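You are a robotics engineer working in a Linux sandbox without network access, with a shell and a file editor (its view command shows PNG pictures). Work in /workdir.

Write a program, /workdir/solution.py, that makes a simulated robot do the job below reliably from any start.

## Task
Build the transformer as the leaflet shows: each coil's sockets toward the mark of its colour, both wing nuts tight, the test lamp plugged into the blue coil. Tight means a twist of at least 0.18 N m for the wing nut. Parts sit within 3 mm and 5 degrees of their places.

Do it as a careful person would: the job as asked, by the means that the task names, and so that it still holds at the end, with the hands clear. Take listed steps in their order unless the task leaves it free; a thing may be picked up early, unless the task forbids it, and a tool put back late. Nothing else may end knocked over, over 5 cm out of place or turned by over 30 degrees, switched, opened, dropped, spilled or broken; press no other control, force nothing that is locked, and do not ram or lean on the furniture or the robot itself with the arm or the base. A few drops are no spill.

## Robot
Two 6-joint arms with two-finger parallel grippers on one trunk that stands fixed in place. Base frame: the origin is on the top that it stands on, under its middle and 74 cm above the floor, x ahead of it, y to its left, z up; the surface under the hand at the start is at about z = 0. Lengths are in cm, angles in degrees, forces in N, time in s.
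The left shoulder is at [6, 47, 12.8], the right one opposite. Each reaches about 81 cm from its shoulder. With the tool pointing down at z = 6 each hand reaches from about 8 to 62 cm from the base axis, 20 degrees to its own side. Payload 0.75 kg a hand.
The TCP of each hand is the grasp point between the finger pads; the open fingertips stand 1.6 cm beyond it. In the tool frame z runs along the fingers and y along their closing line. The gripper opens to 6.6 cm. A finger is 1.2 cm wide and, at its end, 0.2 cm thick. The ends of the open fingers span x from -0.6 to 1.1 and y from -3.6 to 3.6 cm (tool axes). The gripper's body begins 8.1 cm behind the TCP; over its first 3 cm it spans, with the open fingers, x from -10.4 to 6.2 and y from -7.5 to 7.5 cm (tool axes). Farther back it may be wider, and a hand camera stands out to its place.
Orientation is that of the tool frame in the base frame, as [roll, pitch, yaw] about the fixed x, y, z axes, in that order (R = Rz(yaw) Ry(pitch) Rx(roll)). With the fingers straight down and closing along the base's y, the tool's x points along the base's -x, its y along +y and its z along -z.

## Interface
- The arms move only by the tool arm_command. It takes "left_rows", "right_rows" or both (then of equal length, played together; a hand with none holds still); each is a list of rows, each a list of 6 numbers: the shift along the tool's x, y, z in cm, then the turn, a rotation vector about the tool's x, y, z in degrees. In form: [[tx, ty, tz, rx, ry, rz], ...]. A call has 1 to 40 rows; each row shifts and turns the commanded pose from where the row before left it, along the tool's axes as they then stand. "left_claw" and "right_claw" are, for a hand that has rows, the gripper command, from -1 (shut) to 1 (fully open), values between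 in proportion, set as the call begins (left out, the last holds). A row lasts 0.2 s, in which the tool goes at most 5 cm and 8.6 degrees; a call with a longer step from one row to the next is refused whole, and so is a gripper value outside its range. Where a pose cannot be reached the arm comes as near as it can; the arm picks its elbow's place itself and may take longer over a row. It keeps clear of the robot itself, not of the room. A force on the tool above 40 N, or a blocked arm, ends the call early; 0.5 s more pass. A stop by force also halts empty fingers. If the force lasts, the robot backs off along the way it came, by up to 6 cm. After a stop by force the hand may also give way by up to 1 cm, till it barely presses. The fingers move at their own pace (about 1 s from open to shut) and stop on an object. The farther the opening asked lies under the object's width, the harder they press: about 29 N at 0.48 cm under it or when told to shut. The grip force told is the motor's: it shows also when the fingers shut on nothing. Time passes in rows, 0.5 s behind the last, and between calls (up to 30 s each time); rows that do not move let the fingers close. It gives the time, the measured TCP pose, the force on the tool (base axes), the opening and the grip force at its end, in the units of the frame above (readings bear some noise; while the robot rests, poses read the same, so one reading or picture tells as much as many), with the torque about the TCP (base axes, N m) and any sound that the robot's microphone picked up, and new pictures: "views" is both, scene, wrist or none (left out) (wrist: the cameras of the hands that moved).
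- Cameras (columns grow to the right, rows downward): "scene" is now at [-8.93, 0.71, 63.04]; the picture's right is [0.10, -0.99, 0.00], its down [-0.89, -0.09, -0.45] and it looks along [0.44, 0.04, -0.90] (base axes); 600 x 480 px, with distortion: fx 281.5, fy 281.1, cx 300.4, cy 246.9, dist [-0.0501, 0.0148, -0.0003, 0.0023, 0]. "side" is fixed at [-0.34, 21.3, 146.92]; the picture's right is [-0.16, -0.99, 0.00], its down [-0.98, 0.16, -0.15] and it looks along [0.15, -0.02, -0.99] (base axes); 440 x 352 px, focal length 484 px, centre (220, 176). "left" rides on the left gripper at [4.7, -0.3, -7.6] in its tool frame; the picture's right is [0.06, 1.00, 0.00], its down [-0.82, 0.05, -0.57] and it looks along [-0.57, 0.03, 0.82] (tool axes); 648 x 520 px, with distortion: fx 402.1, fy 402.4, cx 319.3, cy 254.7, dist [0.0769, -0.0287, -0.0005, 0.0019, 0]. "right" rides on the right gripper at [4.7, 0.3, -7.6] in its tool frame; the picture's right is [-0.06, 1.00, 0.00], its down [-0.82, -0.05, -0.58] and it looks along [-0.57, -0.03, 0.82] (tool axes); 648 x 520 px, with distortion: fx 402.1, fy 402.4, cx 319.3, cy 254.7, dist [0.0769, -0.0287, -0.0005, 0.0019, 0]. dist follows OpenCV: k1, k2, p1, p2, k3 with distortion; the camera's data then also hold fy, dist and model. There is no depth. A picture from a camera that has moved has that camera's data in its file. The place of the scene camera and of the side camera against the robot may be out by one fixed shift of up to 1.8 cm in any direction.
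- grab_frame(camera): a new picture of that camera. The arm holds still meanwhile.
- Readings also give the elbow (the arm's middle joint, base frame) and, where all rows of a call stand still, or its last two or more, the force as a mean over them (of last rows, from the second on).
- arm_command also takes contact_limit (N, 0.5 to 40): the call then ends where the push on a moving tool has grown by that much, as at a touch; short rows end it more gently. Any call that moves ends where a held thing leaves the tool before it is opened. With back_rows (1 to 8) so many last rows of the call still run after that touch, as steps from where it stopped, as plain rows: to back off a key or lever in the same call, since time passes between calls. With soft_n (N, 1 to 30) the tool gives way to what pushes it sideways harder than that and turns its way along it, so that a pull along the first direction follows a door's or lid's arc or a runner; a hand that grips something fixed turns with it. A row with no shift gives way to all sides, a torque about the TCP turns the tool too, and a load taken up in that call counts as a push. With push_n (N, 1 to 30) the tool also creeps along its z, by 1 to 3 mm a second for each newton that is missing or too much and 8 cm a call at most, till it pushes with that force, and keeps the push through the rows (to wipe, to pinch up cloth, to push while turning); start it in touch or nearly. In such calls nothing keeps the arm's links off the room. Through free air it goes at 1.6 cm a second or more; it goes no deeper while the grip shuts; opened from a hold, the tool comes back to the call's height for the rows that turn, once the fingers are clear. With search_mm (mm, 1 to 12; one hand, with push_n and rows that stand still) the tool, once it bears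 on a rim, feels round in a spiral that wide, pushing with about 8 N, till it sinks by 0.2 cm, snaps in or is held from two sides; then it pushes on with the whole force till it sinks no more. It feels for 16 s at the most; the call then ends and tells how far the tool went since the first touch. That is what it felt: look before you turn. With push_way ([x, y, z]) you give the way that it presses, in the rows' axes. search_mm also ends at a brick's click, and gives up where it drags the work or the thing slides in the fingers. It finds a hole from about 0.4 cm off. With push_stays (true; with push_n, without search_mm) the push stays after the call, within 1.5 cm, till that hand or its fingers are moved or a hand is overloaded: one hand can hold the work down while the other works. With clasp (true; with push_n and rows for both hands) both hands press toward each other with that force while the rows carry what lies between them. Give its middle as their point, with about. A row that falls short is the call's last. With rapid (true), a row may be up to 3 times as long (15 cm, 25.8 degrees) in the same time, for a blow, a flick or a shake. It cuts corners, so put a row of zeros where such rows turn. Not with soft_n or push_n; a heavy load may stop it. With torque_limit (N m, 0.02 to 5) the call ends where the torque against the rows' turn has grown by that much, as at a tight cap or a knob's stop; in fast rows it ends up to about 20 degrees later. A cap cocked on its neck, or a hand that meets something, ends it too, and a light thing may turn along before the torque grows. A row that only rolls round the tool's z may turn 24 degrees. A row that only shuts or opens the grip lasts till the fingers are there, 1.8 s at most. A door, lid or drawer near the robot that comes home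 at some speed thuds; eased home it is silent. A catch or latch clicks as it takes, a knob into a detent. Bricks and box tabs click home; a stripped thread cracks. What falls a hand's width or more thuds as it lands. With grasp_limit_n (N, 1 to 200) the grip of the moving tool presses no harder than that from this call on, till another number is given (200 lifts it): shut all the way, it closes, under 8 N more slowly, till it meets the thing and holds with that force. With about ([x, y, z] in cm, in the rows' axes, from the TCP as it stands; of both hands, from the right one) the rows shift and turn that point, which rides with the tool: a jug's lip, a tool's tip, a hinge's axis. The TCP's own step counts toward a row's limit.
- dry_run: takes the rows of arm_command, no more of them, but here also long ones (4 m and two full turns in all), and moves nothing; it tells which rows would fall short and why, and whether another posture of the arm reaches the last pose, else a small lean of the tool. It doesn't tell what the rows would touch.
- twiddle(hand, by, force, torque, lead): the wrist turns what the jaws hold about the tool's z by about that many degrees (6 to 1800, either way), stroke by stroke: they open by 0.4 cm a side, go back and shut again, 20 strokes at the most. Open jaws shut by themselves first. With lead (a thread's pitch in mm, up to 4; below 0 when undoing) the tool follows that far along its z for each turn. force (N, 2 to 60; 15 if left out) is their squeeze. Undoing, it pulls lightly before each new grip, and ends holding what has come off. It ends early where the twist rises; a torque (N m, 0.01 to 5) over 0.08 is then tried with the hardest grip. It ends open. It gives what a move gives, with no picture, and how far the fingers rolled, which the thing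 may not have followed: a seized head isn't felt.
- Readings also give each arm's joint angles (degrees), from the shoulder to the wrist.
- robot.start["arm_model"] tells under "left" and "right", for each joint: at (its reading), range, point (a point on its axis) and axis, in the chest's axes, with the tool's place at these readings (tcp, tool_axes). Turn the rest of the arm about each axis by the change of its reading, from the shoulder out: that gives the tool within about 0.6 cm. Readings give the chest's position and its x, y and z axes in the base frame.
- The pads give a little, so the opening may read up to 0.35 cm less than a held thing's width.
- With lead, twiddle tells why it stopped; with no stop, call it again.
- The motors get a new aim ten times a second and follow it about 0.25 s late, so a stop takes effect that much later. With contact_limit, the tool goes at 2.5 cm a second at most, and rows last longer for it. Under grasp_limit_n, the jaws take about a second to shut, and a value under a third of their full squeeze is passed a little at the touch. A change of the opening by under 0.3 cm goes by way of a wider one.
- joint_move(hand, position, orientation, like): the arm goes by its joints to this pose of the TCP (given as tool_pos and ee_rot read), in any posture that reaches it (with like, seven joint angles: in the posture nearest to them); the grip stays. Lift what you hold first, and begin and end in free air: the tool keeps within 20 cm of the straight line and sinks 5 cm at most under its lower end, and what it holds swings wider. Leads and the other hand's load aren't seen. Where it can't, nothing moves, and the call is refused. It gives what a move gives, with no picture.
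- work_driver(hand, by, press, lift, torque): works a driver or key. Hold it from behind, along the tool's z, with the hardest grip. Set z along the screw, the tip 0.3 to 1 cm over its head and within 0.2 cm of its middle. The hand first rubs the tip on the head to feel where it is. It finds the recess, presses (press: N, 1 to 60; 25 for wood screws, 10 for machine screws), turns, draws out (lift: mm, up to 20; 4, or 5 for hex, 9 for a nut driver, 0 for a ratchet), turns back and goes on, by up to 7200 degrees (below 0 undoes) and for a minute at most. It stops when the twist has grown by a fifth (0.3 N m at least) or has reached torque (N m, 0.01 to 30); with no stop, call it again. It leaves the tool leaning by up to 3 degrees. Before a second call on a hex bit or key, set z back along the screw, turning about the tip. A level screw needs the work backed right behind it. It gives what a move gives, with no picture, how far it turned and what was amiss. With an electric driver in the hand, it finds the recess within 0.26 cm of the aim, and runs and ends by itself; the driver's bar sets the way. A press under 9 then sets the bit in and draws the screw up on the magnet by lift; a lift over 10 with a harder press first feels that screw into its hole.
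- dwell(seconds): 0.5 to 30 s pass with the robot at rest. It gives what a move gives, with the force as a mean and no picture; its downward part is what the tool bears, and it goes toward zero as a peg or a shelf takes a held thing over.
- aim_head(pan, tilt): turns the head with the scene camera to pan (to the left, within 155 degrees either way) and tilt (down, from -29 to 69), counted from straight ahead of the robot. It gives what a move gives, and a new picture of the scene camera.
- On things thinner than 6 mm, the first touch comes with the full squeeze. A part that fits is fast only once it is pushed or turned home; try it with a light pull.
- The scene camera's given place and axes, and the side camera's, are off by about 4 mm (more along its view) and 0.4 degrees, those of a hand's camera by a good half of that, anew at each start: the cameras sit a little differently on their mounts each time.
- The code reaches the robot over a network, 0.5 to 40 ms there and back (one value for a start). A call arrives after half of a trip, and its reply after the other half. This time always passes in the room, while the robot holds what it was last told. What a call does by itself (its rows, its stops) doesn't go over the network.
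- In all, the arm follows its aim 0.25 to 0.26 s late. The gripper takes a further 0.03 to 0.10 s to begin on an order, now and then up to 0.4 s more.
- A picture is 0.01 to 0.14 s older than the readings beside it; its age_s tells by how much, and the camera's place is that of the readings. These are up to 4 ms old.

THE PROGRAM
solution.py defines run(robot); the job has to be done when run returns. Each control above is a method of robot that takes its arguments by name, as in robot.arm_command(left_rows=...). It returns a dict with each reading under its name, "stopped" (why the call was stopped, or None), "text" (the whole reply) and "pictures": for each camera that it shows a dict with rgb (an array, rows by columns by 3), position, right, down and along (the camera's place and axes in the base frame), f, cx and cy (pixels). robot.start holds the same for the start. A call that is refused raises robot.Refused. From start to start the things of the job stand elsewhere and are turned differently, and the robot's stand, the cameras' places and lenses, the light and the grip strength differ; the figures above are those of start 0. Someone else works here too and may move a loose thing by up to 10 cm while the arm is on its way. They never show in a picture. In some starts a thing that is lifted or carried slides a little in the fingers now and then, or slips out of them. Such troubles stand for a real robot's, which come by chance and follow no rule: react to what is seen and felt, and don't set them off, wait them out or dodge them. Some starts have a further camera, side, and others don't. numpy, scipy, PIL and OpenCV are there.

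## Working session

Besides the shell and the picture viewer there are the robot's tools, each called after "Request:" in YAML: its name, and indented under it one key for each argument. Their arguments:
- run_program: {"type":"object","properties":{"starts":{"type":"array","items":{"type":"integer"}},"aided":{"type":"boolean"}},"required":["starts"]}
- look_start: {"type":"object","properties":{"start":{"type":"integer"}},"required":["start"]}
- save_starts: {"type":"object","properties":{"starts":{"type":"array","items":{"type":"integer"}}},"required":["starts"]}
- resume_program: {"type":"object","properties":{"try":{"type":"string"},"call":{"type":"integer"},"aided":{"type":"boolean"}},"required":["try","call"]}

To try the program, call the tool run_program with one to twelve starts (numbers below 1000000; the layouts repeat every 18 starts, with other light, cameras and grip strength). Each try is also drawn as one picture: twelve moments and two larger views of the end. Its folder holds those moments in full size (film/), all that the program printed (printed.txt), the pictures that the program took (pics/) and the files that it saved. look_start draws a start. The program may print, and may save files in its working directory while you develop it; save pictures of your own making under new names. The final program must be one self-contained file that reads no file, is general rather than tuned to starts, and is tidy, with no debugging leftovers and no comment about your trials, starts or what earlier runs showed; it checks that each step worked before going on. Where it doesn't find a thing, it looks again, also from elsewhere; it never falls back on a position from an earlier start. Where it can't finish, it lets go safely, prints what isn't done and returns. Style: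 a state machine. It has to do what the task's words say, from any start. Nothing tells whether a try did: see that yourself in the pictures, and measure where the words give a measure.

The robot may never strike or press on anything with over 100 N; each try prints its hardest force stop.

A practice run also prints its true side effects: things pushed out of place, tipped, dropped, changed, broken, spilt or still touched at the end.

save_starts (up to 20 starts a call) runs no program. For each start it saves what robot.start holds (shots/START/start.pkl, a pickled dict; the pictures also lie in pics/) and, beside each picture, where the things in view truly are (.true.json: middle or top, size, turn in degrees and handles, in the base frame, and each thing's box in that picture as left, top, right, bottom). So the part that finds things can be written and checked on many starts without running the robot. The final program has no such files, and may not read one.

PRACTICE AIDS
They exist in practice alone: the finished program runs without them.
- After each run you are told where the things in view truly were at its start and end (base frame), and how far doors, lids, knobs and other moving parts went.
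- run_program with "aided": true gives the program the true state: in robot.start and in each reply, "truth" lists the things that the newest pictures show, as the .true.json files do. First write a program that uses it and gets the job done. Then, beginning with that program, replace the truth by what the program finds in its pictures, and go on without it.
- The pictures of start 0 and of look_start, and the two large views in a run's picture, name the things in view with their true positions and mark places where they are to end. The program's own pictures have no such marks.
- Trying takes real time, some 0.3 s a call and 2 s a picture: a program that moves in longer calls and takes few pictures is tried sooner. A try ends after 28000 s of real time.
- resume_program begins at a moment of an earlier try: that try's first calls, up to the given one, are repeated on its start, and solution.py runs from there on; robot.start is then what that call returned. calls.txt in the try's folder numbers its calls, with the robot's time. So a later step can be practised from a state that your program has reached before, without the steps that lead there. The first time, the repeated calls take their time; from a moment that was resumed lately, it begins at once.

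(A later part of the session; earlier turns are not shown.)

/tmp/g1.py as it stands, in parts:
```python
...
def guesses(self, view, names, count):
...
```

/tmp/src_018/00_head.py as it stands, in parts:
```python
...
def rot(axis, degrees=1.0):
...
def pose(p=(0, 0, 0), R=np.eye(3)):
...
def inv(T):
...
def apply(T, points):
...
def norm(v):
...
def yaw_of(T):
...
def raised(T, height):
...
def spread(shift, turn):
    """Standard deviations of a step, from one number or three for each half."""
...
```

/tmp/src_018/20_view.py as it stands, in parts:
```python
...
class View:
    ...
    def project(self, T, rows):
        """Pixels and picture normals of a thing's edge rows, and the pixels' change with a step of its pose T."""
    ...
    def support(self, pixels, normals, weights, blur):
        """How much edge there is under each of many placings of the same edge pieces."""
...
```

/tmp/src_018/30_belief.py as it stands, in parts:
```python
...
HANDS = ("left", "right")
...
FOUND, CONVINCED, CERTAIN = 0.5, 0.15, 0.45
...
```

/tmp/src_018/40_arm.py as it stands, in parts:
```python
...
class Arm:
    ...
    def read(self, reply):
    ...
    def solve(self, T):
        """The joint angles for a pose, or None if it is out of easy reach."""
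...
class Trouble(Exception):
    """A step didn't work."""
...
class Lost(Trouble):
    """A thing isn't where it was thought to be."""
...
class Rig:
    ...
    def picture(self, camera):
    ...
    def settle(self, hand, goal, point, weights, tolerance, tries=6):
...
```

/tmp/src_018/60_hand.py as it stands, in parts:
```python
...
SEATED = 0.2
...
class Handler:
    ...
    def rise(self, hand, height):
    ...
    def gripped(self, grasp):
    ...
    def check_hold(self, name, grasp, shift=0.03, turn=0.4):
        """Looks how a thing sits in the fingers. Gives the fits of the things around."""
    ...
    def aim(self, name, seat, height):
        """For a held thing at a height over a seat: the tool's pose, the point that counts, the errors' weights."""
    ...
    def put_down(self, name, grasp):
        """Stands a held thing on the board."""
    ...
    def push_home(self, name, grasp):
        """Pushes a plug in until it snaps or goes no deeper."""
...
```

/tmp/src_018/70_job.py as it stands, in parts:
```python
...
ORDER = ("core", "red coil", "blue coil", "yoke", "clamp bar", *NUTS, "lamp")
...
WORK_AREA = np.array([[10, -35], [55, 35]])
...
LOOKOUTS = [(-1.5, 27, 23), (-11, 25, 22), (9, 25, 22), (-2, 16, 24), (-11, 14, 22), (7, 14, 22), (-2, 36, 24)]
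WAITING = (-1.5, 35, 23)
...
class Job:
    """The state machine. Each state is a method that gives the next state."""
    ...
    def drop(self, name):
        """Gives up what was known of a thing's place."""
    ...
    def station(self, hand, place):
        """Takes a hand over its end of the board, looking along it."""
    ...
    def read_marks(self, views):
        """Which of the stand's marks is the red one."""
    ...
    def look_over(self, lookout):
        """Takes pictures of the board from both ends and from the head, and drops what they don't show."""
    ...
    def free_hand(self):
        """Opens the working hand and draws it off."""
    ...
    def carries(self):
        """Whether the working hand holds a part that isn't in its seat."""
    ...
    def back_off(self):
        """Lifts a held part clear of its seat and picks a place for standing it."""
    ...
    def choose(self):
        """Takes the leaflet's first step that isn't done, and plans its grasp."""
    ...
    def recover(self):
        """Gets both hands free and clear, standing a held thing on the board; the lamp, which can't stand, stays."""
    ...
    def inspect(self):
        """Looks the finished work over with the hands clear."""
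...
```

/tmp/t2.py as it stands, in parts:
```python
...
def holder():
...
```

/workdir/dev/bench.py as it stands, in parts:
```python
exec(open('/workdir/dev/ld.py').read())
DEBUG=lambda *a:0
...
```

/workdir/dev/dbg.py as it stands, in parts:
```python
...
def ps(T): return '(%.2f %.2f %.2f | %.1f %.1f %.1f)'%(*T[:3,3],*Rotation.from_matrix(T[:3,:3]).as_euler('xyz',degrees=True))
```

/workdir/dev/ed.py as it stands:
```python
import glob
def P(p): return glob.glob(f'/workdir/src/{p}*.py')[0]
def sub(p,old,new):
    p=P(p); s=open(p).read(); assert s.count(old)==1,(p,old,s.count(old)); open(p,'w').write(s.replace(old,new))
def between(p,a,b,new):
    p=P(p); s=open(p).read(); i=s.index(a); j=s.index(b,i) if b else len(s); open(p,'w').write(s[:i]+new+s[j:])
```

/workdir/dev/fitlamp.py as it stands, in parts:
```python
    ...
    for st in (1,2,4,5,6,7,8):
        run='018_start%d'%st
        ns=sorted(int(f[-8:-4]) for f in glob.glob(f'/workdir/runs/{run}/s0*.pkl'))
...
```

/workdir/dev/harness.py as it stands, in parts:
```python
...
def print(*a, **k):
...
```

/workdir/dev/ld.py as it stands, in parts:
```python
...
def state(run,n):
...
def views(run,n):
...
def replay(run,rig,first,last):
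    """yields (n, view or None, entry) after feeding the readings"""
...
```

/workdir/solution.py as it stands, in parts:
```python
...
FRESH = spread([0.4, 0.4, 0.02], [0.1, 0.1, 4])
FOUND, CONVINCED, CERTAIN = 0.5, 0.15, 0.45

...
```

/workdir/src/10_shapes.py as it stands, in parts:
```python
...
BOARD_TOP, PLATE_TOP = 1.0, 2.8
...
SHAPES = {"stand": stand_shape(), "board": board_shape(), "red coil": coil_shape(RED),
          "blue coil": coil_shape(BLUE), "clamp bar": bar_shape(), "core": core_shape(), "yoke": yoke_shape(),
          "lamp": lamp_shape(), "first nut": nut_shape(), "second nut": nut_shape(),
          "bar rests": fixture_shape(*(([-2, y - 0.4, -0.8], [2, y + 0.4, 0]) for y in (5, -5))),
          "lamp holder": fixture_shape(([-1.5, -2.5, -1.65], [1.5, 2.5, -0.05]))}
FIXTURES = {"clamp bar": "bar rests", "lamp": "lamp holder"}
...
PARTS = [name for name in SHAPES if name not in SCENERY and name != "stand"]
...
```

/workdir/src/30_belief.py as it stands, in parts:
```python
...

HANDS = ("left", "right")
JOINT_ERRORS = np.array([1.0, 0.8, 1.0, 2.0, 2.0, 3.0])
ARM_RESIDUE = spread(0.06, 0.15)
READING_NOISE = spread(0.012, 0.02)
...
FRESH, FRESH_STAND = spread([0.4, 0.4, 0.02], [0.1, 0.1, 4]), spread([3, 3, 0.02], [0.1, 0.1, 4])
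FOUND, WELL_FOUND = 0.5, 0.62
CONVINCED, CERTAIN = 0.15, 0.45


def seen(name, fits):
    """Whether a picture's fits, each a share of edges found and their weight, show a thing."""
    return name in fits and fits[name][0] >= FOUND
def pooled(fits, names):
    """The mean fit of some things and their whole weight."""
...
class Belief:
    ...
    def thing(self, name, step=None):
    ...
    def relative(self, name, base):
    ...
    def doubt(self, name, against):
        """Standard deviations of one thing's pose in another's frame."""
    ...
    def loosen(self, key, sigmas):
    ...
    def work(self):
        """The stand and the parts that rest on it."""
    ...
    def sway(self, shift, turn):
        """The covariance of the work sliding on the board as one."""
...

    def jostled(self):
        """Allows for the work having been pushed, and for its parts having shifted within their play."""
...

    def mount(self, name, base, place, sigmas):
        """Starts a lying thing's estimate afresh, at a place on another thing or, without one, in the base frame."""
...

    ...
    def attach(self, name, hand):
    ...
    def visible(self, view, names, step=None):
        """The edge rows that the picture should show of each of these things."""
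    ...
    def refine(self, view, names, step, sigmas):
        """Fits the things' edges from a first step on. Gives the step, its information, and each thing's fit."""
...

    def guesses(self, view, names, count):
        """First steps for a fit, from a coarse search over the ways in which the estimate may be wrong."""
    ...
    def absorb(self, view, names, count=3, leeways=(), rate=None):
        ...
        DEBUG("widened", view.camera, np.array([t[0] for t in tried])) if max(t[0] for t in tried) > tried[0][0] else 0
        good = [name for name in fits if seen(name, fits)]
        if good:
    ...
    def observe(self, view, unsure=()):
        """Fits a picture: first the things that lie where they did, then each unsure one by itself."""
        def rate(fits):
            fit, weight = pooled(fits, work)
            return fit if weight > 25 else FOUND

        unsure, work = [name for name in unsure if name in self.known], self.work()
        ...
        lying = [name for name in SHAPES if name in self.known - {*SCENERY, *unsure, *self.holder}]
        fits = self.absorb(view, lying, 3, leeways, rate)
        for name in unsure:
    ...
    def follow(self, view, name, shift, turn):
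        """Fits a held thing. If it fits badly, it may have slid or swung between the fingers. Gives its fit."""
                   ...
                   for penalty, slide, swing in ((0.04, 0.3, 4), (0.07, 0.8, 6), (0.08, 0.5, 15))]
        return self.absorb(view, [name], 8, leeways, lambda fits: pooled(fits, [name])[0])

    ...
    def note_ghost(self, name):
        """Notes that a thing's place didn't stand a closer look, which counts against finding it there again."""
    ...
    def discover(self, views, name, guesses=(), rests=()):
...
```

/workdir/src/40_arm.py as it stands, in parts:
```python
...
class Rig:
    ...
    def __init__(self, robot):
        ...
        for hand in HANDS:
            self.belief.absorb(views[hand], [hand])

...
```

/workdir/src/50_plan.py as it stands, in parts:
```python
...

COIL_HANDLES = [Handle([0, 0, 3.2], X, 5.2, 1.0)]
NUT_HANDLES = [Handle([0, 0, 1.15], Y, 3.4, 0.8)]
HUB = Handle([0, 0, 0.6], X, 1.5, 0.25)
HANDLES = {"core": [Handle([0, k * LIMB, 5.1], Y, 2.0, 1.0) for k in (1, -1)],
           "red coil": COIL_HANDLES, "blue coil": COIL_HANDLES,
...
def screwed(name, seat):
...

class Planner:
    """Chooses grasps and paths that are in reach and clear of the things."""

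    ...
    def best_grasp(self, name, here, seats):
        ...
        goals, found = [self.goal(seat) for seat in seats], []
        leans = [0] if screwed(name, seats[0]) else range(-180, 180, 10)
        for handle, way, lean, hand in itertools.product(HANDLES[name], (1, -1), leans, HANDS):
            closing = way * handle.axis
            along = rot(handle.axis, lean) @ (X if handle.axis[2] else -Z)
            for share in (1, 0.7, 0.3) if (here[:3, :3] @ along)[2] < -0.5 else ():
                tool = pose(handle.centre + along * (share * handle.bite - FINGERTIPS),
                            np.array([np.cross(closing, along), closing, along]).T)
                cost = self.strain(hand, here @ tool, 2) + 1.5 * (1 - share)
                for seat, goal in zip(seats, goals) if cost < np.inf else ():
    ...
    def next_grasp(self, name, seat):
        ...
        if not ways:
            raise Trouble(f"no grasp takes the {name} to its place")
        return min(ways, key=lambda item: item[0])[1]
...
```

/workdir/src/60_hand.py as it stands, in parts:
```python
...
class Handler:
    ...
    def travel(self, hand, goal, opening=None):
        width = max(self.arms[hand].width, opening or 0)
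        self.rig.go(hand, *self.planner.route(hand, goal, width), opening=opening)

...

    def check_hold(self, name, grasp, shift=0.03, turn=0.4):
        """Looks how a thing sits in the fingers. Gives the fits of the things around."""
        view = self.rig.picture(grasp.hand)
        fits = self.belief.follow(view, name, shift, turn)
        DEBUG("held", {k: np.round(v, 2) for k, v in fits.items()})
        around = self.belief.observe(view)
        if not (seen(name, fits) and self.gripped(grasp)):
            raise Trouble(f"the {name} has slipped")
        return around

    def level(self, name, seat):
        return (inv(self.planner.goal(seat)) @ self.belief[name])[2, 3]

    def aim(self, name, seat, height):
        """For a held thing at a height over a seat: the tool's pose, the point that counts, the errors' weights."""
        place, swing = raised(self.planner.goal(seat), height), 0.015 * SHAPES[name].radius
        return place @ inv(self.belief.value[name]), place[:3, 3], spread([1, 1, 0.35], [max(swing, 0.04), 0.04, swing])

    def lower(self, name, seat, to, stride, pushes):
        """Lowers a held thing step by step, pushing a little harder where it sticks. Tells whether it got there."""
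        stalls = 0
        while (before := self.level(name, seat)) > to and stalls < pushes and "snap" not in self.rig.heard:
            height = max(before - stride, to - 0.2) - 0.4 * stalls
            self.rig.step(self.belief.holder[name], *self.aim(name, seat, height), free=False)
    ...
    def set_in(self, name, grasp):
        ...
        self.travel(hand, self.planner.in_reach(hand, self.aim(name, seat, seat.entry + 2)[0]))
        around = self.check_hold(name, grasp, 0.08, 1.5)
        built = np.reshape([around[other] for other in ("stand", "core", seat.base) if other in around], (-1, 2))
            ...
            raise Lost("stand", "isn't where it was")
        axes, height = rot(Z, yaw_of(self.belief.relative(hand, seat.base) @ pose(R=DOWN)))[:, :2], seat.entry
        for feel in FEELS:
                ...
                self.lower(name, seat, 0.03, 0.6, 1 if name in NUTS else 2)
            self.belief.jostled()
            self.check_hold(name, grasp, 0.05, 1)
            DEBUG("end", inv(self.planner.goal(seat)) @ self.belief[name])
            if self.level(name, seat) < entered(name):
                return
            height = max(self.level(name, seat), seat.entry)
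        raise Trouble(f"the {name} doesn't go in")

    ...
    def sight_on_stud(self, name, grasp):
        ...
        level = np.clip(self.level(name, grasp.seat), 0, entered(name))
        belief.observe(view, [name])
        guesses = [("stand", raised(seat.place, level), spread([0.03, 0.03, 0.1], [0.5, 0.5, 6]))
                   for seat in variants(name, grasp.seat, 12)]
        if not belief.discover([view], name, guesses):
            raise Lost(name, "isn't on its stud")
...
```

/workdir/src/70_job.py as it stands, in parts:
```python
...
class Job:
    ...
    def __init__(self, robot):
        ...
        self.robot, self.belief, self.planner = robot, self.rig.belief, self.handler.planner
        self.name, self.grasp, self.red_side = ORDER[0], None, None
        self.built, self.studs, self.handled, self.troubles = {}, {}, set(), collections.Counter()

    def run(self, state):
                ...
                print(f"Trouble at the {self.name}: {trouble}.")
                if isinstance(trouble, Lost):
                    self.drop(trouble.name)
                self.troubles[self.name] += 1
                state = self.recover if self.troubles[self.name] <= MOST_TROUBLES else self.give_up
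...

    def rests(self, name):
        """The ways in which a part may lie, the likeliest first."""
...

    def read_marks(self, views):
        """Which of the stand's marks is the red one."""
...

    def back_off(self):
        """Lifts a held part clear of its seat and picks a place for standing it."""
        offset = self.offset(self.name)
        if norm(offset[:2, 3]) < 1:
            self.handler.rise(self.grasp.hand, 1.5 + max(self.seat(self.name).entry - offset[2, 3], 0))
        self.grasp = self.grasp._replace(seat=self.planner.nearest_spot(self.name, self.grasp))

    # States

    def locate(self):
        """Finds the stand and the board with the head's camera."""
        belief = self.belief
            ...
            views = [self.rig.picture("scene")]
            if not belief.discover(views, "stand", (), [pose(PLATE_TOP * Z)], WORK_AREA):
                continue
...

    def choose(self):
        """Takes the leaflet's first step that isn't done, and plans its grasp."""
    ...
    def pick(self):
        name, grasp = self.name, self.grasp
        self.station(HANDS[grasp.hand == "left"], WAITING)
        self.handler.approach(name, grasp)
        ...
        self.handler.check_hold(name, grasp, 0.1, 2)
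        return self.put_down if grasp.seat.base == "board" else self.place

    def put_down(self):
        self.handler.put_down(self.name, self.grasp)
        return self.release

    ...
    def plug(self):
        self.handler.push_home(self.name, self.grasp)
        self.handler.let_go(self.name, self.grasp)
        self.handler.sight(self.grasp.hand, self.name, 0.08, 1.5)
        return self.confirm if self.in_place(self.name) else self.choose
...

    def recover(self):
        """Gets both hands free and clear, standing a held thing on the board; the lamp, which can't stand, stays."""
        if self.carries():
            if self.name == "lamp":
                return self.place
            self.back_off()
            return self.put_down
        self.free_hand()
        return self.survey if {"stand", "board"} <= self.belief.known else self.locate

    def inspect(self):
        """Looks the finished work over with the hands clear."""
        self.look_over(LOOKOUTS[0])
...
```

```bash
cd /workdir && cat > /tmp/e.py <<'E'
from ed import *
sub('30','''CONVINCED, CERTAIN = 0.15, 0.45
''','''CONVINCED, CERTAIN = 0.15, 0.45
BLURS = (8, 5, 3, 2)
DRAWS = np.random.default_rng(0).normal(size=(30000, 7)).astype(np.float32)
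DRAWS[0] = 0
''')
between('30','    def guesses(self','        good = [name','''    def first_steps(self, view, names, count):
        """Starts for a fit, from a search, coarse to fine, over the main ways in which the estimate may be wrong."""
        edges, camera, parts = self.visible(view, names), self.camera(view), []
        if not edges or not count:
            return [self.still] * bool(edges)
        for name, rows in edges.items():
            T, change = self.between(camera, self.thing(name))
            pixels, normals, slopes = view.project(T, rows)
            parts.append((pixels, normals, slopes @ change, rows[:, 6]))
        total = sum(map(len, edges.values()))
        some = np.linspace(0, total - 1, min(total, 160)).astype(int)
        pixels, normals, slopes, weights = (np.concatenate(part)[some] for part in zip(*parts))
        values, vectors = np.linalg.eigh(self.cov)
        root = vectors * np.sqrt(np.maximum(values, 0))
        across = np.einsum("ni,nij->nj", normals, slopes) @ root * np.sqrt(weights / weights.sum())[:, None]
        _, sizes, ways = np.linalg.svd(across, full_matrices=False)
        if sizes[0] < 1.2:
            return [self.still]
        sizes, basis = sizes[:7] + 1e-6, root @ ways[:7].T
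        moves = np.float32(slopes @ basis).reshape(-1, 7).T
        cells = {blur: np.maximum(3 * sizes / blur, 1).prod() for blur in BLURS}
        blurs = [blur for blur, finer in zip(BLURS, BLURS[1:]) if cells[finer] > len(DRAWS) / 4] + [BLURS[-1]]
        trials = 1.2 * DRAWS[:int(50 + 6 * cells[blurs[0]])]
        for blur in blurs:
            placings = np.float32(pixels) + (trials @ moves).reshape(len(trials), -1, 2)
            score, best = view.support(placings, normals, weights, blur) - 0.004 * norm(trials) ** 2, []
            for _ in range(count if blur == blurs[-1] else 30):
                best.append(trials[score.argmax()])
                score[norm((trials - best[-1]) * sizes) < 2 * blur] = -9
            trials = np.float32(np.array(best)[:, None] + DRAWS[:500] * np.minimum(0.7 * blur / sizes, 0.8))
            trials = trials.reshape(-1, 7)
        return [self.still] + [basis @ trial for trial in best]

    def surprise(self, step):
        """The square of a step's length in standard deviations."""
        return step @ np.linalg.solve(self.cov + 1e-6 * np.eye(len(step)), step)

    def attempt(self, view, names, count):
        """The best fit of a group of things, as refine gives it."""
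        def merit(result):
            step, _, fits = result
            return sum((fit - 0.3) * weight for fit, weight in fits.values()) - 0.3 * self.surprise(step)

        results = [self.refine(view, names, step, (4, 3, 2, 1.5, 1.2, 1, 1))
                   for step in self.first_steps(view, names, count)]
        return max(results, key=merit, default=(self.still, None, {}))

    def absorb(self, view, names, count, leeways=(), rate=None, enough=0.0):
        """Takes in what the picture shows of those things of a group that fit. Gives each one's fit.

        Unless rate finds the fits good enough, ever wider leeways are tried, each at a penalty, and the best is kept.
        """
        cov, tried = self.cov, []
        for penalty, leeway in ((0, 0), *leeways):
            self.cov = cov + leeway
            result = self.attempt(view, names, max(count, 6 * bool(penalty)))
            fit, surprise = rate(result[2]) if rate else 0, self.surprise(result[0])
            tried.append((fit - penalty - 0.003 * surprise, self.cov, result))
            if fit > enough and surprise < 12:
                break
        _, self.cov, (step, information, fits) = max(tried, key=lambda item: item[0])
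        DEBUG("widened", view.camera, names[:1], np.array([t[0] for t in tried])) if max(t[0] for t in tried) > tried[0][0] else 0
''')
sub('30','fits = self.absorb(view, lying, 3, leeways, rate)','fits = self.absorb(view, lying, 3, leeways, rate, 0.65)')
sub('30','return self.absorb(view, [name], 8, leeways, lambda fits: pooled(fits, [name])[0])','return self.absorb(view, [name], 8, leeways, lambda fits: pooled(fits, [name])[0], 0.9)')
sub('30','FOUND, WELL_FOUND = 0.5, 0.62\nCONVINCED, CERTAIN = 0.15, 0.45','FOUND, CONVINCED, CERTAIN = 0.5, 0.15, 0.45')
sub('30','''            fit, weight = pooled(fits, work)
            return fit if weight > 25 else FOUND
''','''            fit, weight = pooled(fits, work)
            return (fit * weight + 10 * FOUND) / (weight + 10)
''')
sub('40','self.belief.absorb(views[hand], [hand])','self.belief.absorb(views[hand], [hand], 3)')
E
PYTHONPATH=dev python /tmp/e.py
export OPENBLAS_NUM_THREADS=1; python dev/bench.py arm > /tmp/o1 &  python dev/bench.py held > /tmp/o2; wait; cat /tmp/o1 /tmp/o2 | grep -v "^{" | sed 's/  */ /g'
```

```text
1 20 core inj [ 0.2 0.4 0.2 -1.6 1.1 0.5] err [ 0.09 0.15 -0.12 -0.97 0.49 -0.24] [ 0.75 49.12] ref [ 0.7 53.57] doubt [0.03 0.02 0.04]
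1 83 blue coil inj [-1.4 -0.9 -0.1 -0.5 0.3 0.3] err [-0.05 -0.29 0.04 0.26 -0.27 0.12] [ 0.7 26.9] ref [ 0.69 26.9 ] doubt [0.05 0.08 0.07]
2 90 blue coil inj [ 0. 0. -0.4 0.6 -1.2 0.8] err [-0.09 0.06 0.3 0.65 -0.75 0.05] [ 0.68 13.75] ref [ 0.62 11.4 ] doubt [0.08 0.09 0.13]
4 69 red coil inj [ 0.3 -0.5 0.9 2.4 -1.3 0.4] err [ 0.05 -0.09 0.33 0.59 -0.1 -0.39] [ 0.64 68.5 ] ref [ 0.71 67.5 ] doubt [0.03 0.03 0.04]
5 83 blue coil inj [ 0.1 0.1 -0.4 0.8 2.1 -0.4] err [ 0.27 0.11 -0.39 0.76 1.7 -0.36] [ 0.55 36.55] ref [ 0.6 39.45] doubt [0.03 0.06 0.06]
7 86 blue coil inj [ 0.1 0.3 0.1 0.3 0.7 -0.8] err [-0.06 0.21 0.1 0.31 -0.44 -0.53] [ 0.61 29.15] ref [ 0.66 31.1 ] doubt [0.03 0.07 0.07]
8 22 core inj [ 0. 0.5 -0.5 0.9 -0.1 1.4] err [ 0.03 -0.08 -0.42 1.2 -0.29 0.42] [ 0.71 51.62] ref [ 0.75 54.67] doubt [0.02 0.02 0.05]
8 96 blue coil inj [-0.3 0. -0.1 2.1 0.2 -2.3] err [-0.27 0.04 -0.08 2.11 0.23 -2.29] [ 0.59 10.45] ref [ 0.55 10.7 ] doubt [0.11 0.11 0.11]
8 96 blue coil inj [ 0.2 0.9 0.3 1.1 0. -2.4] err [ 0.42 0.12 0.73 1.27 0.5 -1.01] [ 0.64 12.1 ] ref [ 0.55 10.7 ] doubt [0.07 0.64 0.13]
Counter({'ok': 97, 'WRONG': 9}) 91s
1 156 clamp bar inj [ 0.2 0. 0.1 -0. 2.9 -0. ] err [ 0.13 -0.01 0.11 -0.23 -1.34 -0.2 ] [ 0.93 58. ] ref [ 0.95 56. ] doubt [0.03 0.09 0.05]
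6 264 first nut inj [ 0.5 -0. -0.9 0. -4.8 -0. ] err [-0.01 0. -0.03 0.09 -2.69 -0.08] [ 0.62 48.5 ] ref [ 0.61 48.6 ] doubt [0.05 0.04 0.09]
Counter({'ok': 104, 'WRONG': 2}) 52s
```

```bash
cd /workdir && cat > /tmp/e.py <<'E'
from ed import *
between('30','    def jostled(self)','    def mount(self','''    def jostled(self, touched=None):
        """Allows for the work having been pushed, and for its parts having shifted within their play."""
        self.cov = self.cov + self.sway(0.04, 0.3)
        for name in self.work()[1:]:
            self.loosen(name, spread([0.025, 0.025, 0], [0, 0, 0.8]) * (2.5 if name == touched else 1))

''')
sub('30','HANDS = ("left", "right")\n','HANDS = ("left", "right")\nOTHER = dict(zip(HANDS, HANDS[::-1]))\n')
sub('50','''NUT_HANDLES = [Handle([0, 0, 1.15], Y, 3.4, 0.8)]
HUB = Handle([0, 0, 0.6], X, 1.5, 0.25)
''','''WINGS, HUB = NUT_HANDLES = [Handle([0, 0, 1.15], Y, 3.4, 0.8), Handle([0, 0, 0.6], X, 1.5, 0.25)]
''')
sub('50','COIL_HANDLES = [Handle([0, 0, 3.2], X, 5.2, 1.0)]','COIL_HANDLES = [Handle([0, 0, 3.2], axis, 5.2, 1.0) for axis in (X, Y)]')
sub('50','''        leans = [0] if screwed(name, seats[0]) else range(-180, 180, 10)
        for handle, way, lean, hand in itertools.product(HANDLES[name], (1, -1), leans, HANDS):
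''','''        handles, leans = ([WINGS], [0]) if screwed(name, seats[0]) else (HANDLES[name], range(-180, 180, 10))
        for handle, way, lean, hand in itertools.product(handles, (1, -1), leans, HANDS):
''')
sub('50','''            along = rot(handle.axis, lean) @ (X if handle.axis[2] else -Z)
''','''            along = rot(handle.axis, lean) @ -Z
''')
sub('50','cost = self.strain(hand, here @ tool, 2) + 1.5 * (1 - share)','cost = self.strain(hand, here @ tool, 2) + 1.5 * (1 - share) + (handle is HUB)')
sub('50','''            raise Trouble(f"no grasp takes the {name} to its place")''','''            raise Lost(name, "seems to lie where no grasp takes it to its place")''')
sub('60','''        width = max(self.arms[hand].width, opening or 0)
''','''        opening = None if hand in self.belief.holder.values() else opening
        width = max(self.arms[hand].width, opening or 0)
''')
between('60','    def check_hold(self','    def level(self','''    def check_hold(self, name, grasp, shift=0.03, turn=0.4):
        """Looks how a thing sits in the fingers. Tells whether the picture shows the work well, too."""
        view = self.rig.picture(grasp.hand)
        fits = self.belief.follow(view, name, shift, turn)
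        DEBUG("held", {k: np.round(v, 2) for k, v in fits.items()})
        fit, weight = pooled(self.belief.observe(view), self.belief.work())
        if not (seen(name, fits) and self.gripped(grasp)):
            raise Trouble(f"the {name} has slipped")
        return fit > FOUND + 0.05 and weight > 40

    def check_from_afar(self, name, grasp):
        """Looks at the work and a held thing with the other two cameras."""
        shown = False
        for camera in ("scene", OTHER[grasp.hand]):
            view = self.rig.picture(camera)
            shown |= seen("stand", self.belief.observe(view))
            DEBUG("before", self.belief.relative(name, grasp.seat.base), self.belief.doubt(name, grasp.seat.base)[:3])
            fits = self.belief.absorb(view, [name], 3)
            DEBUG("afar", np.round(pooled(fits, [name]), 2), self.belief.relative(name, grasp.seat.base), self.belief.doubt(name, grasp.seat.base)[:3])
        if not shown:
            raise Lost("stand", "isn't where it was")

''')
between('60','        around = self.check_hold(name, grasp, 0.08, 1.5)','        axes, height','''        if not self.check_hold(name, grasp, 0.08, 1.5):
            self.check_from_afar(name, grasp)
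''')
sub('60','''            self.belief.jostled()
            self.check_hold(name, grasp, 0.05, 1)
            DEBUG("end"''','''            self.belief.jostled(seat.base)
            self.check_hold(name, grasp, 0.05, 1)
            DEBUG("end"''')
sub('60','''            height = max(self.level(name, seat), seat.entry)
''','''            self.check_from_afar(name, grasp)
            height = max(self.level(name, seat), seat.entry)
''')
sub('60','''        self.belief.jostled()
        self.check_hold(name, grasp, 0.05, 1)
        if "snap" not in self.rig.heard and self.level(name, grasp.seat) > SEATED:
            raise Trouble(f"the {name} doesn't go home")
''','''        self.belief.jostled(grasp.seat.base)
        self.check_hold(name, grasp, 0.05, 1)
        if "snap" not in self.rig.heard and self.level(name, grasp.seat) > SEATED:
            raise Trouble(f"the {name} doesn't go home")

    def square_up(self, name, grasp, seat):
        """Steers the part that a held plug sits in square onto its own seat, from which the push may have turned it."""
        part, square = grasp.seat.base, Seat(seat.base, seat.place @ grasp.seat.place, 0)
        for _ in range(3):
            DEBUG("square", inv(self.planner.goal(seat)) @ self.belief[part], inv(self.planner.goal(square)) @ self.belief[name])
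            if abs(yaw_of(inv(self.planner.goal(seat)) @ self.belief[part])) < 2:
                break
            self.rig.settle(grasp.hand, *self.aim(name, square, self.level(name, square)), 0.06, 2)
            self.belief.jostled(part)
            self.check_hold(name, grasp, 0.05, 1)
''')
sub('60','''        belief.observe(view, [name])
        guesses = [("stand", raised(seat.place, level), spread([0.03, 0.03, 0.1], [0.5, 0.5, 6]))
                   for seat in variants(name, grasp.seat, 12)]
''','''        belief.cov = belief.cov + belief.sway(0.02, 0.2)
        belief.observe(view, [name])
        guesses = [("stand", raised(seat.place, level), spread([0.05, 0.05, 0.12], [0.7, 0.7, 6]))
                   for seat in variants(name, grasp.seat, 12)]
''')
sub('70','''        self.name, self.grasp, self.red_side = ORDER[0], None, None
''','''        self.name, self.grasp, self.red_side, self.located = ORDER[0], None, None, False
''')
sub('70','''                if isinstance(trouble, Lost):
                    self.drop(trouble.name)
''','''                if isinstance(trouble, Lost) and trouble.name == "stand":
                    self.located = False
                elif isinstance(trouble, Lost):
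                    self.belief.note_ghost(trouble.name)
                    self.drop(trouble.name)
''')
between('70','    def rests(self','    def read_marks','''    def area(self, name, margin):
        """The corners of the ground that a thing covers."""
        points = apply(self.belief[name], SHAPES[name].frame)[:, :2]
        return np.array([points.min(0) - margin, points.max(0) + margin])

    def rests(self, name):
        """The ways in which a part may lie, the likeliest first, each with the area where it may."""
        level, board, fixture = self.belief["board"][2, 3], self.area("board", 2), FIXTURES.get(name)
        found = [(pose(level * Z), board)]
        if fixture:
            area = self.area(fixture, 0) if fixture in self.belief.known else board
            found.insert(0, (pose((level - SHAPES[fixture].lo[2]) * Z), area))
        if name in self.handled:
            found.append((pose(self.belief["stand"][2, 3] * Z), self.area("stand", 0)))
            found += [(raised(T, level), board) for T in toppled(name)]
        return found

''')
sub('50','''class Planner:
''','''def toppled(name):
    """The ways in which a part may lie on its side with a handle level, from where it can be set up again."""
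    turns = [rot(Y, 90)] if name in ("core", "lamp") else [rot(X, 90), rot(X, -90), rot(Y, 90)] * name.endswith("coil")
    return [pose(-(SHAPES[name].frame @ R[2]).min() * Z, R) for R in turns]


class Planner:
''')
between('70','    def back_off(self)','    # States','''    def back_off(self):
        """Lifts a held part clear of its seat."""
        offset = self.offset(self.name)
        if norm(offset[:2, 3]) < 1:
            self.handler.rise(self.grasp.hand, 1.5 + max(self.seat(self.name).entry - offset[2, 3], 0))

    def grasp_for_board(self):
        """The present grasp, with a place near by for standing the part."""
        return self.grasp._replace(seat=self.planner.nearest_spot(self.name, self.grasp))

''')
between('70','            if not belief.discover(views, "stand"','    def choose(self)','''            if not belief.discover(views, "stand", (), [(pose(PLATE_TOP * Z), WORK_AREA)]):
                continue
            for name, place in self.built.items():
                belief.mount(name, "stand", place, spread(0.03, 0.2))
            rests = [(pose(BOARD_TOP * Z), self.area("stand", 2))]
            if "board" in belief.known or belief.discover(views, "board", (), rests):
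                self.located = True
                return self.survey
        raise Trouble("the stand and its board aren't to be seen")

    def survey(self):
        """Looks for the parts, from other places too while the next one isn't found."""
        belief = self.belief
        for lookout in LOOKOUTS:
            views = self.look_over(lookout)
            self.red_side = self.red_side or self.read_marks(views)
            for name in PARTS:
                if name not in belief.known and belief.discover(views, name, self.guesses(name), self.rests(name)):
                    if name in FIXTURES and name not in self.handled and belief.relative(name, "board")[2, 3] > 0.5:
                        belief.mount(FIXTURES[name], name, pose(), spread(0.1, 0.1))
            if self.red_side and self.name in belief.known:
                return self.carry if belief.holder else self.choose
        raise Trouble(f"the {self.name} isn't to be seen")

''')
sub('70','self.station(HANDS[grasp.hand == "left"], WAITING)','self.station(OTHER[grasp.hand], WAITING)')
sub('70','''        return self.put_down if grasp.seat.base == "board" else self.place

''','''        return self.carry

    def carry(self):
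        return self.put_down if self.grasp.seat.base == "board" else self.place

''')
sub('70','''        self.handler.push_home(self.name, self.grasp)
''','''        self.handler.push_home(self.name, self.grasp)
        self.handler.square_up(self.name, self.grasp, self.seat(self.grasp.seat.base))
''')
between('70','    def recover(self)','    def inspect(self)','''    def recover(self):
        """Gets the hands clear. A held part is stood on the board, unless it is the lamp or the stand is lost."""
        if not self.carries():
            self.free_hand()
        else:
            self.back_off()
            if self.located and self.name != "lamp":
                self.grasp = self.grasp_for_board()
                return self.put_down
        return self.survey if self.located else self.locate

''')
sub('70','''                self.handler.put_down(self.name, self.grasp)
        with''','''                self.handler.put_down(self.name, self.grasp_for_board())
        with''')
E
PYTHONPATH=dev python /tmp/e.py; cat > /tmp/a.py <<'E'
exec(open('/workdir/dev/ld.py').read())
# first survey with the new prior
for st in (0,6,2):
    run='018_start%d'%st; rig=state(run,0); b=rig.belief
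    for n,v,e in replay(run,rig,0,4): pass
    b.loosen("scene", spread(0.2, 0.3))
    print(b.discover([v],'stand',(),[(pose(PLATE_TOP*Z),WORK_AREA)]), ps(b['stand']))
    J=Job.__new__(Job); J.belief=b; J.handled=set()
    print(b.discover([v],'board',(),[(pose(BOARD_TOP*Z),J.area('stand',2))]), ps(b['board']))
    V=[v for n,v,e in replay(run,rig,4,9) if v is not None]
    for v in V[::-1]: print(b.observe(v))
    t0=time.time()
    for name in PARTS: b.discover(V,name,(),J.rests(name))
    print(ps(b['stand']),b.value['scene'],b.value['left','joints'],np.sqrt(np.diag(b.cov))[b.slot['left','joints']],time.time()-t0)
    b.attach('core','left') 
    r=state(run,19); b.value['core']=r.belief.value['core']
    for n,v,e in replay(run,rig,9,21):
        if n==21:
            b.follow(v,'core',.1,2); T=b.relative('core','stand'); d=b.doubt('left','stand'); f=b.observe(v); print(f,ps(T),d,ps(b.relative('core','stand')))
E
OPENBLAS_NUM_THREADS=1 python /tmp/a.py | sed 's/np.float64//g' | cut -c1-220
```

```text
True (21.39 4.32 2.80 | -0.0 -0.0 0.0)
True (25.85 4.06 1.00 | -0.0 -0.0 -179.7)
{'stand': ((0.7560838146661776), (339.09000000000003))}
{'stand': ((0.7706938586906044), (347.15))}
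{'stand': ((0.7865996989586622), (337.8))}
     cand red coil left 0.91 (21.07 28.50 1.00 | -0.0 -0.0 7.2)
     cand blue coil left 1.02 (21.20 19.48 1.01 | 0.0 -0.0 -6.8)
     cand clamp bar left 0.70 (24.36 -17.14 1.81 | -0.0 -0.0 -1.0)
     cand core left 0.79 (30.83 24.84 1.00 | -0.0 0.0 -0.8)
     cand yoke left 0.70 (32.88 -22.29 1.00 | -0.1 0.0 85.0)
     cand lamp left 0.65 (16.58 -22.08 2.64 | 0.0 -0.0 0.0)
     cand first nut left 0.52 (15.56 -10.55 1.00 | 0.0 0.0 108.3)
     cand second nut right 0.51 (17.88 -15.83 1.00 | -0.0 -0.0 105.5)
(21.42 3.43 2.80 | 0.0 0.0 -0.9) [-0.11 -0.52  0.02  0.11  0.1  -0.87] [-0.36 -0.56  0.47  0.31 -1.08  3.5 ] [0.69 0.58 0.48 0.25 0.35 0.93] 13.301186561584473
{'stand': ((0.724221328839128), (37.42)), 'blue coil': ((0.7723881081695919), (49.3))} (-0.51 0.44 3.28 | 1.3 1.3 0.1) [0.38 0.14 0.24 0.28 0.27 0.28] (-1.10 0.51 2.96 | 1.2 1.2 0.1)
True (26.06 -1.25 2.80 | -0.0 -0.0 0.4)
True (31.02 -1.39 1.00 | -0.0 -0.1 179.9)
{'stand': ((0.6735634652638981), (334.29))}
{'stand': ((0.7402176470237508), (346.2))}
{'stand': ((0.61908790991854), (347.9))}
     cand red coil left 0.61 (25.58 22.53 1.00 | -0.0 -0.0 8.3)
     cand blue coil left 0.84 (25.89 13.46 1.02 | 0.0 -0.0 -5.6)
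     cand clamp bar left 0.61 (29.86 -23.16 1.81 | -0.0 0.0 0.5)
     cand core left 0.51 (35.36 19.02 0.99 | -0.0 0.0 0.4)
     cand yoke left 0.54 (38.50 -28.08 0.99 | -0.0 0.0 86.4)
     cand lamp left 0.33 (22.14 -28.23 2.64 | -0.0 -0.0 162.9)
     cand lamp left 0.73 (22.17 -28.25 2.64 | 0.0 -0.0 1.1)
     cand first nut right 0.20 (23.35 -21.95 0.99 | -0.0 0.0 104.5)
     cand first nut right 0.29 (20.86 -16.72 0.99 | 0.0 0.0 111.6)
     cand second nut right 0.20 (23.34 -21.95 0.99 | -0.0 -0.0 104.6)
(26.41 -2.64 2.80 | -0.0 0.0 0.5) [ 0.   -1.75 -0.27  0.2   0.05  0.49] [-1.22 -0.39 -0.24  4.88  0.32 -2.42] [0.6  0.53 0.57 0.25 0.33 0.87] 15.086570739746094
{'stand': ((0.6144672054417343), (37.919999999999995)), 'blue coil': ((0.8017639256280523), (74.3))} (-1.30 0.79 2.97 | 1.3 2.3 0.8) [0.35 0.13 0.22 0.28 0.28 0.28] (-1.13 0.63 3.03 | 1.1 2.2 0.6)
True (24.97 -1.78 2.80 | 0.0 -0.0 -0.2)
True (29.35 -2.09 1.00 | -0.0 -0.0 179.8)
{'stand': ((0.7222874878634833), (334.29))}
{'stand': ((0.7566183840270416), (349.6))}
{'stand': ((0.7682956005382173), (343.25))}
     cand red coil left 0.78 (25.76 23.56 0.99 | -0.0 -0.0 8.2)
     cand blue coil left 0.86 (26.02 14.53 1.01 | 0.0 -0.0 -5.9)
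     cand clamp bar left 0.65 (29.75 -22.01 1.81 | 0.0 -0.0 -0.0)
     cand core left 0.71 (35.53 20.06 1.00 | -0.0 0.0 0.2)
     cand yoke left 0.61 (38.39 -27.07 1.00 | -0.1 0.0 86.1)
     cand lamp left 0.50 (22.08 -27.13 2.65 | -0.0 -0.0 0.6)
     cand first nut left 0.36 (20.83 -15.59 0.98 | 0.0 0.0 110.8)
     cand second nut right 0.24 (23.24 -20.82 0.99 | -0.0 0.0 109.8)
(26.46 -1.54 2.80 | -0.0 -0.0 0.2) [ 1.69  0.1  -0.67 -0.11  0.58  0.32] [ 0.   -0.11  0.25 -2.04  0.88 -2.79] [0.6  0.53 0.57 0.25 0.33 0.88] 14.3192617893219
{'stand': ((0.7941991510954763), (56.82)), 'blue coil': ((0.7446640763734595), (36.599999999999994))} (0.03 0.05 3.31 | -1.1 -0.5 179.9) [0.36 0.12 0.22 0.28 0.27 0.27] (-0.15 0.08 3.18 | -1.1 -0.4 179.9)
```

```bash
cd /workdir && ls && ls src dev && wc -l src/*.py && cat dev/mk.py
```

```text
dev
pics
runs
shots
solution.py
src
start0
dev:
base.py
bench.py
cal.pkl
calfing.py
calib.py
dbg.py
e1.py
e2.py
e3.py
e4.py
e5.py
ed.py
fit0.py
fitlamp.py
geo.py
harness.py
job.py
kin0.py
ld.py
lg.py
mk.py
mont.py
p.sh
shapes0.py
slides.py
view0.py
x1.py
x2.py
x3.py
x4.py
x5.py
x6.py

src:
00_head.py
10_shapes.py
20_view.py
30_belief.py
40_arm.py
50_plan.py
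60_hand.py
70_job.py
  105 src/00_head.py
  276 src/10_shapes.py
  115 src/20_view.py
  388 src/30_belief.py
  219 src/40_arm.py
  176 src/50_plan.py
  205 src/60_hand.py
  296 src/70_job.py
 1780 total
#!/usr/bin/env python
"""mk.py tail [run call]: dev build; mk.py final"""
import sys,glob,base64
src=''.join(open(f).read()+'\n\n' for f in sorted(glob.glob('/workdir/src/*.py'))).rstrip()+'\n'
import re
src=re.sub(r'\n{4,}','\n\n\n',src)
if sys.argv[1]=='final': src=re.sub(r'(?m)^ *DEBUG\(.*\n','',src)
else:
    state=None
    if len(sys.argv)>2: state=base64.b64encode(open(glob.glob(f'/workdir/runs/{sys.argv[2]}*/s{int(sys.argv[3]):04d}.pkl')[0],'rb').read())
    src+=open('/workdir/dev/dbg.py').read()+open('/workdir/dev/harness.py').read()+open(f'/workdir/dev/{sys.argv[1]}.py').read()+f'\nSTATE={state!r}\n'
compile(src,'s','exec'); open('/workdir/solution.py','w').write(src); print(len(src.split('\n')),'lines')
```

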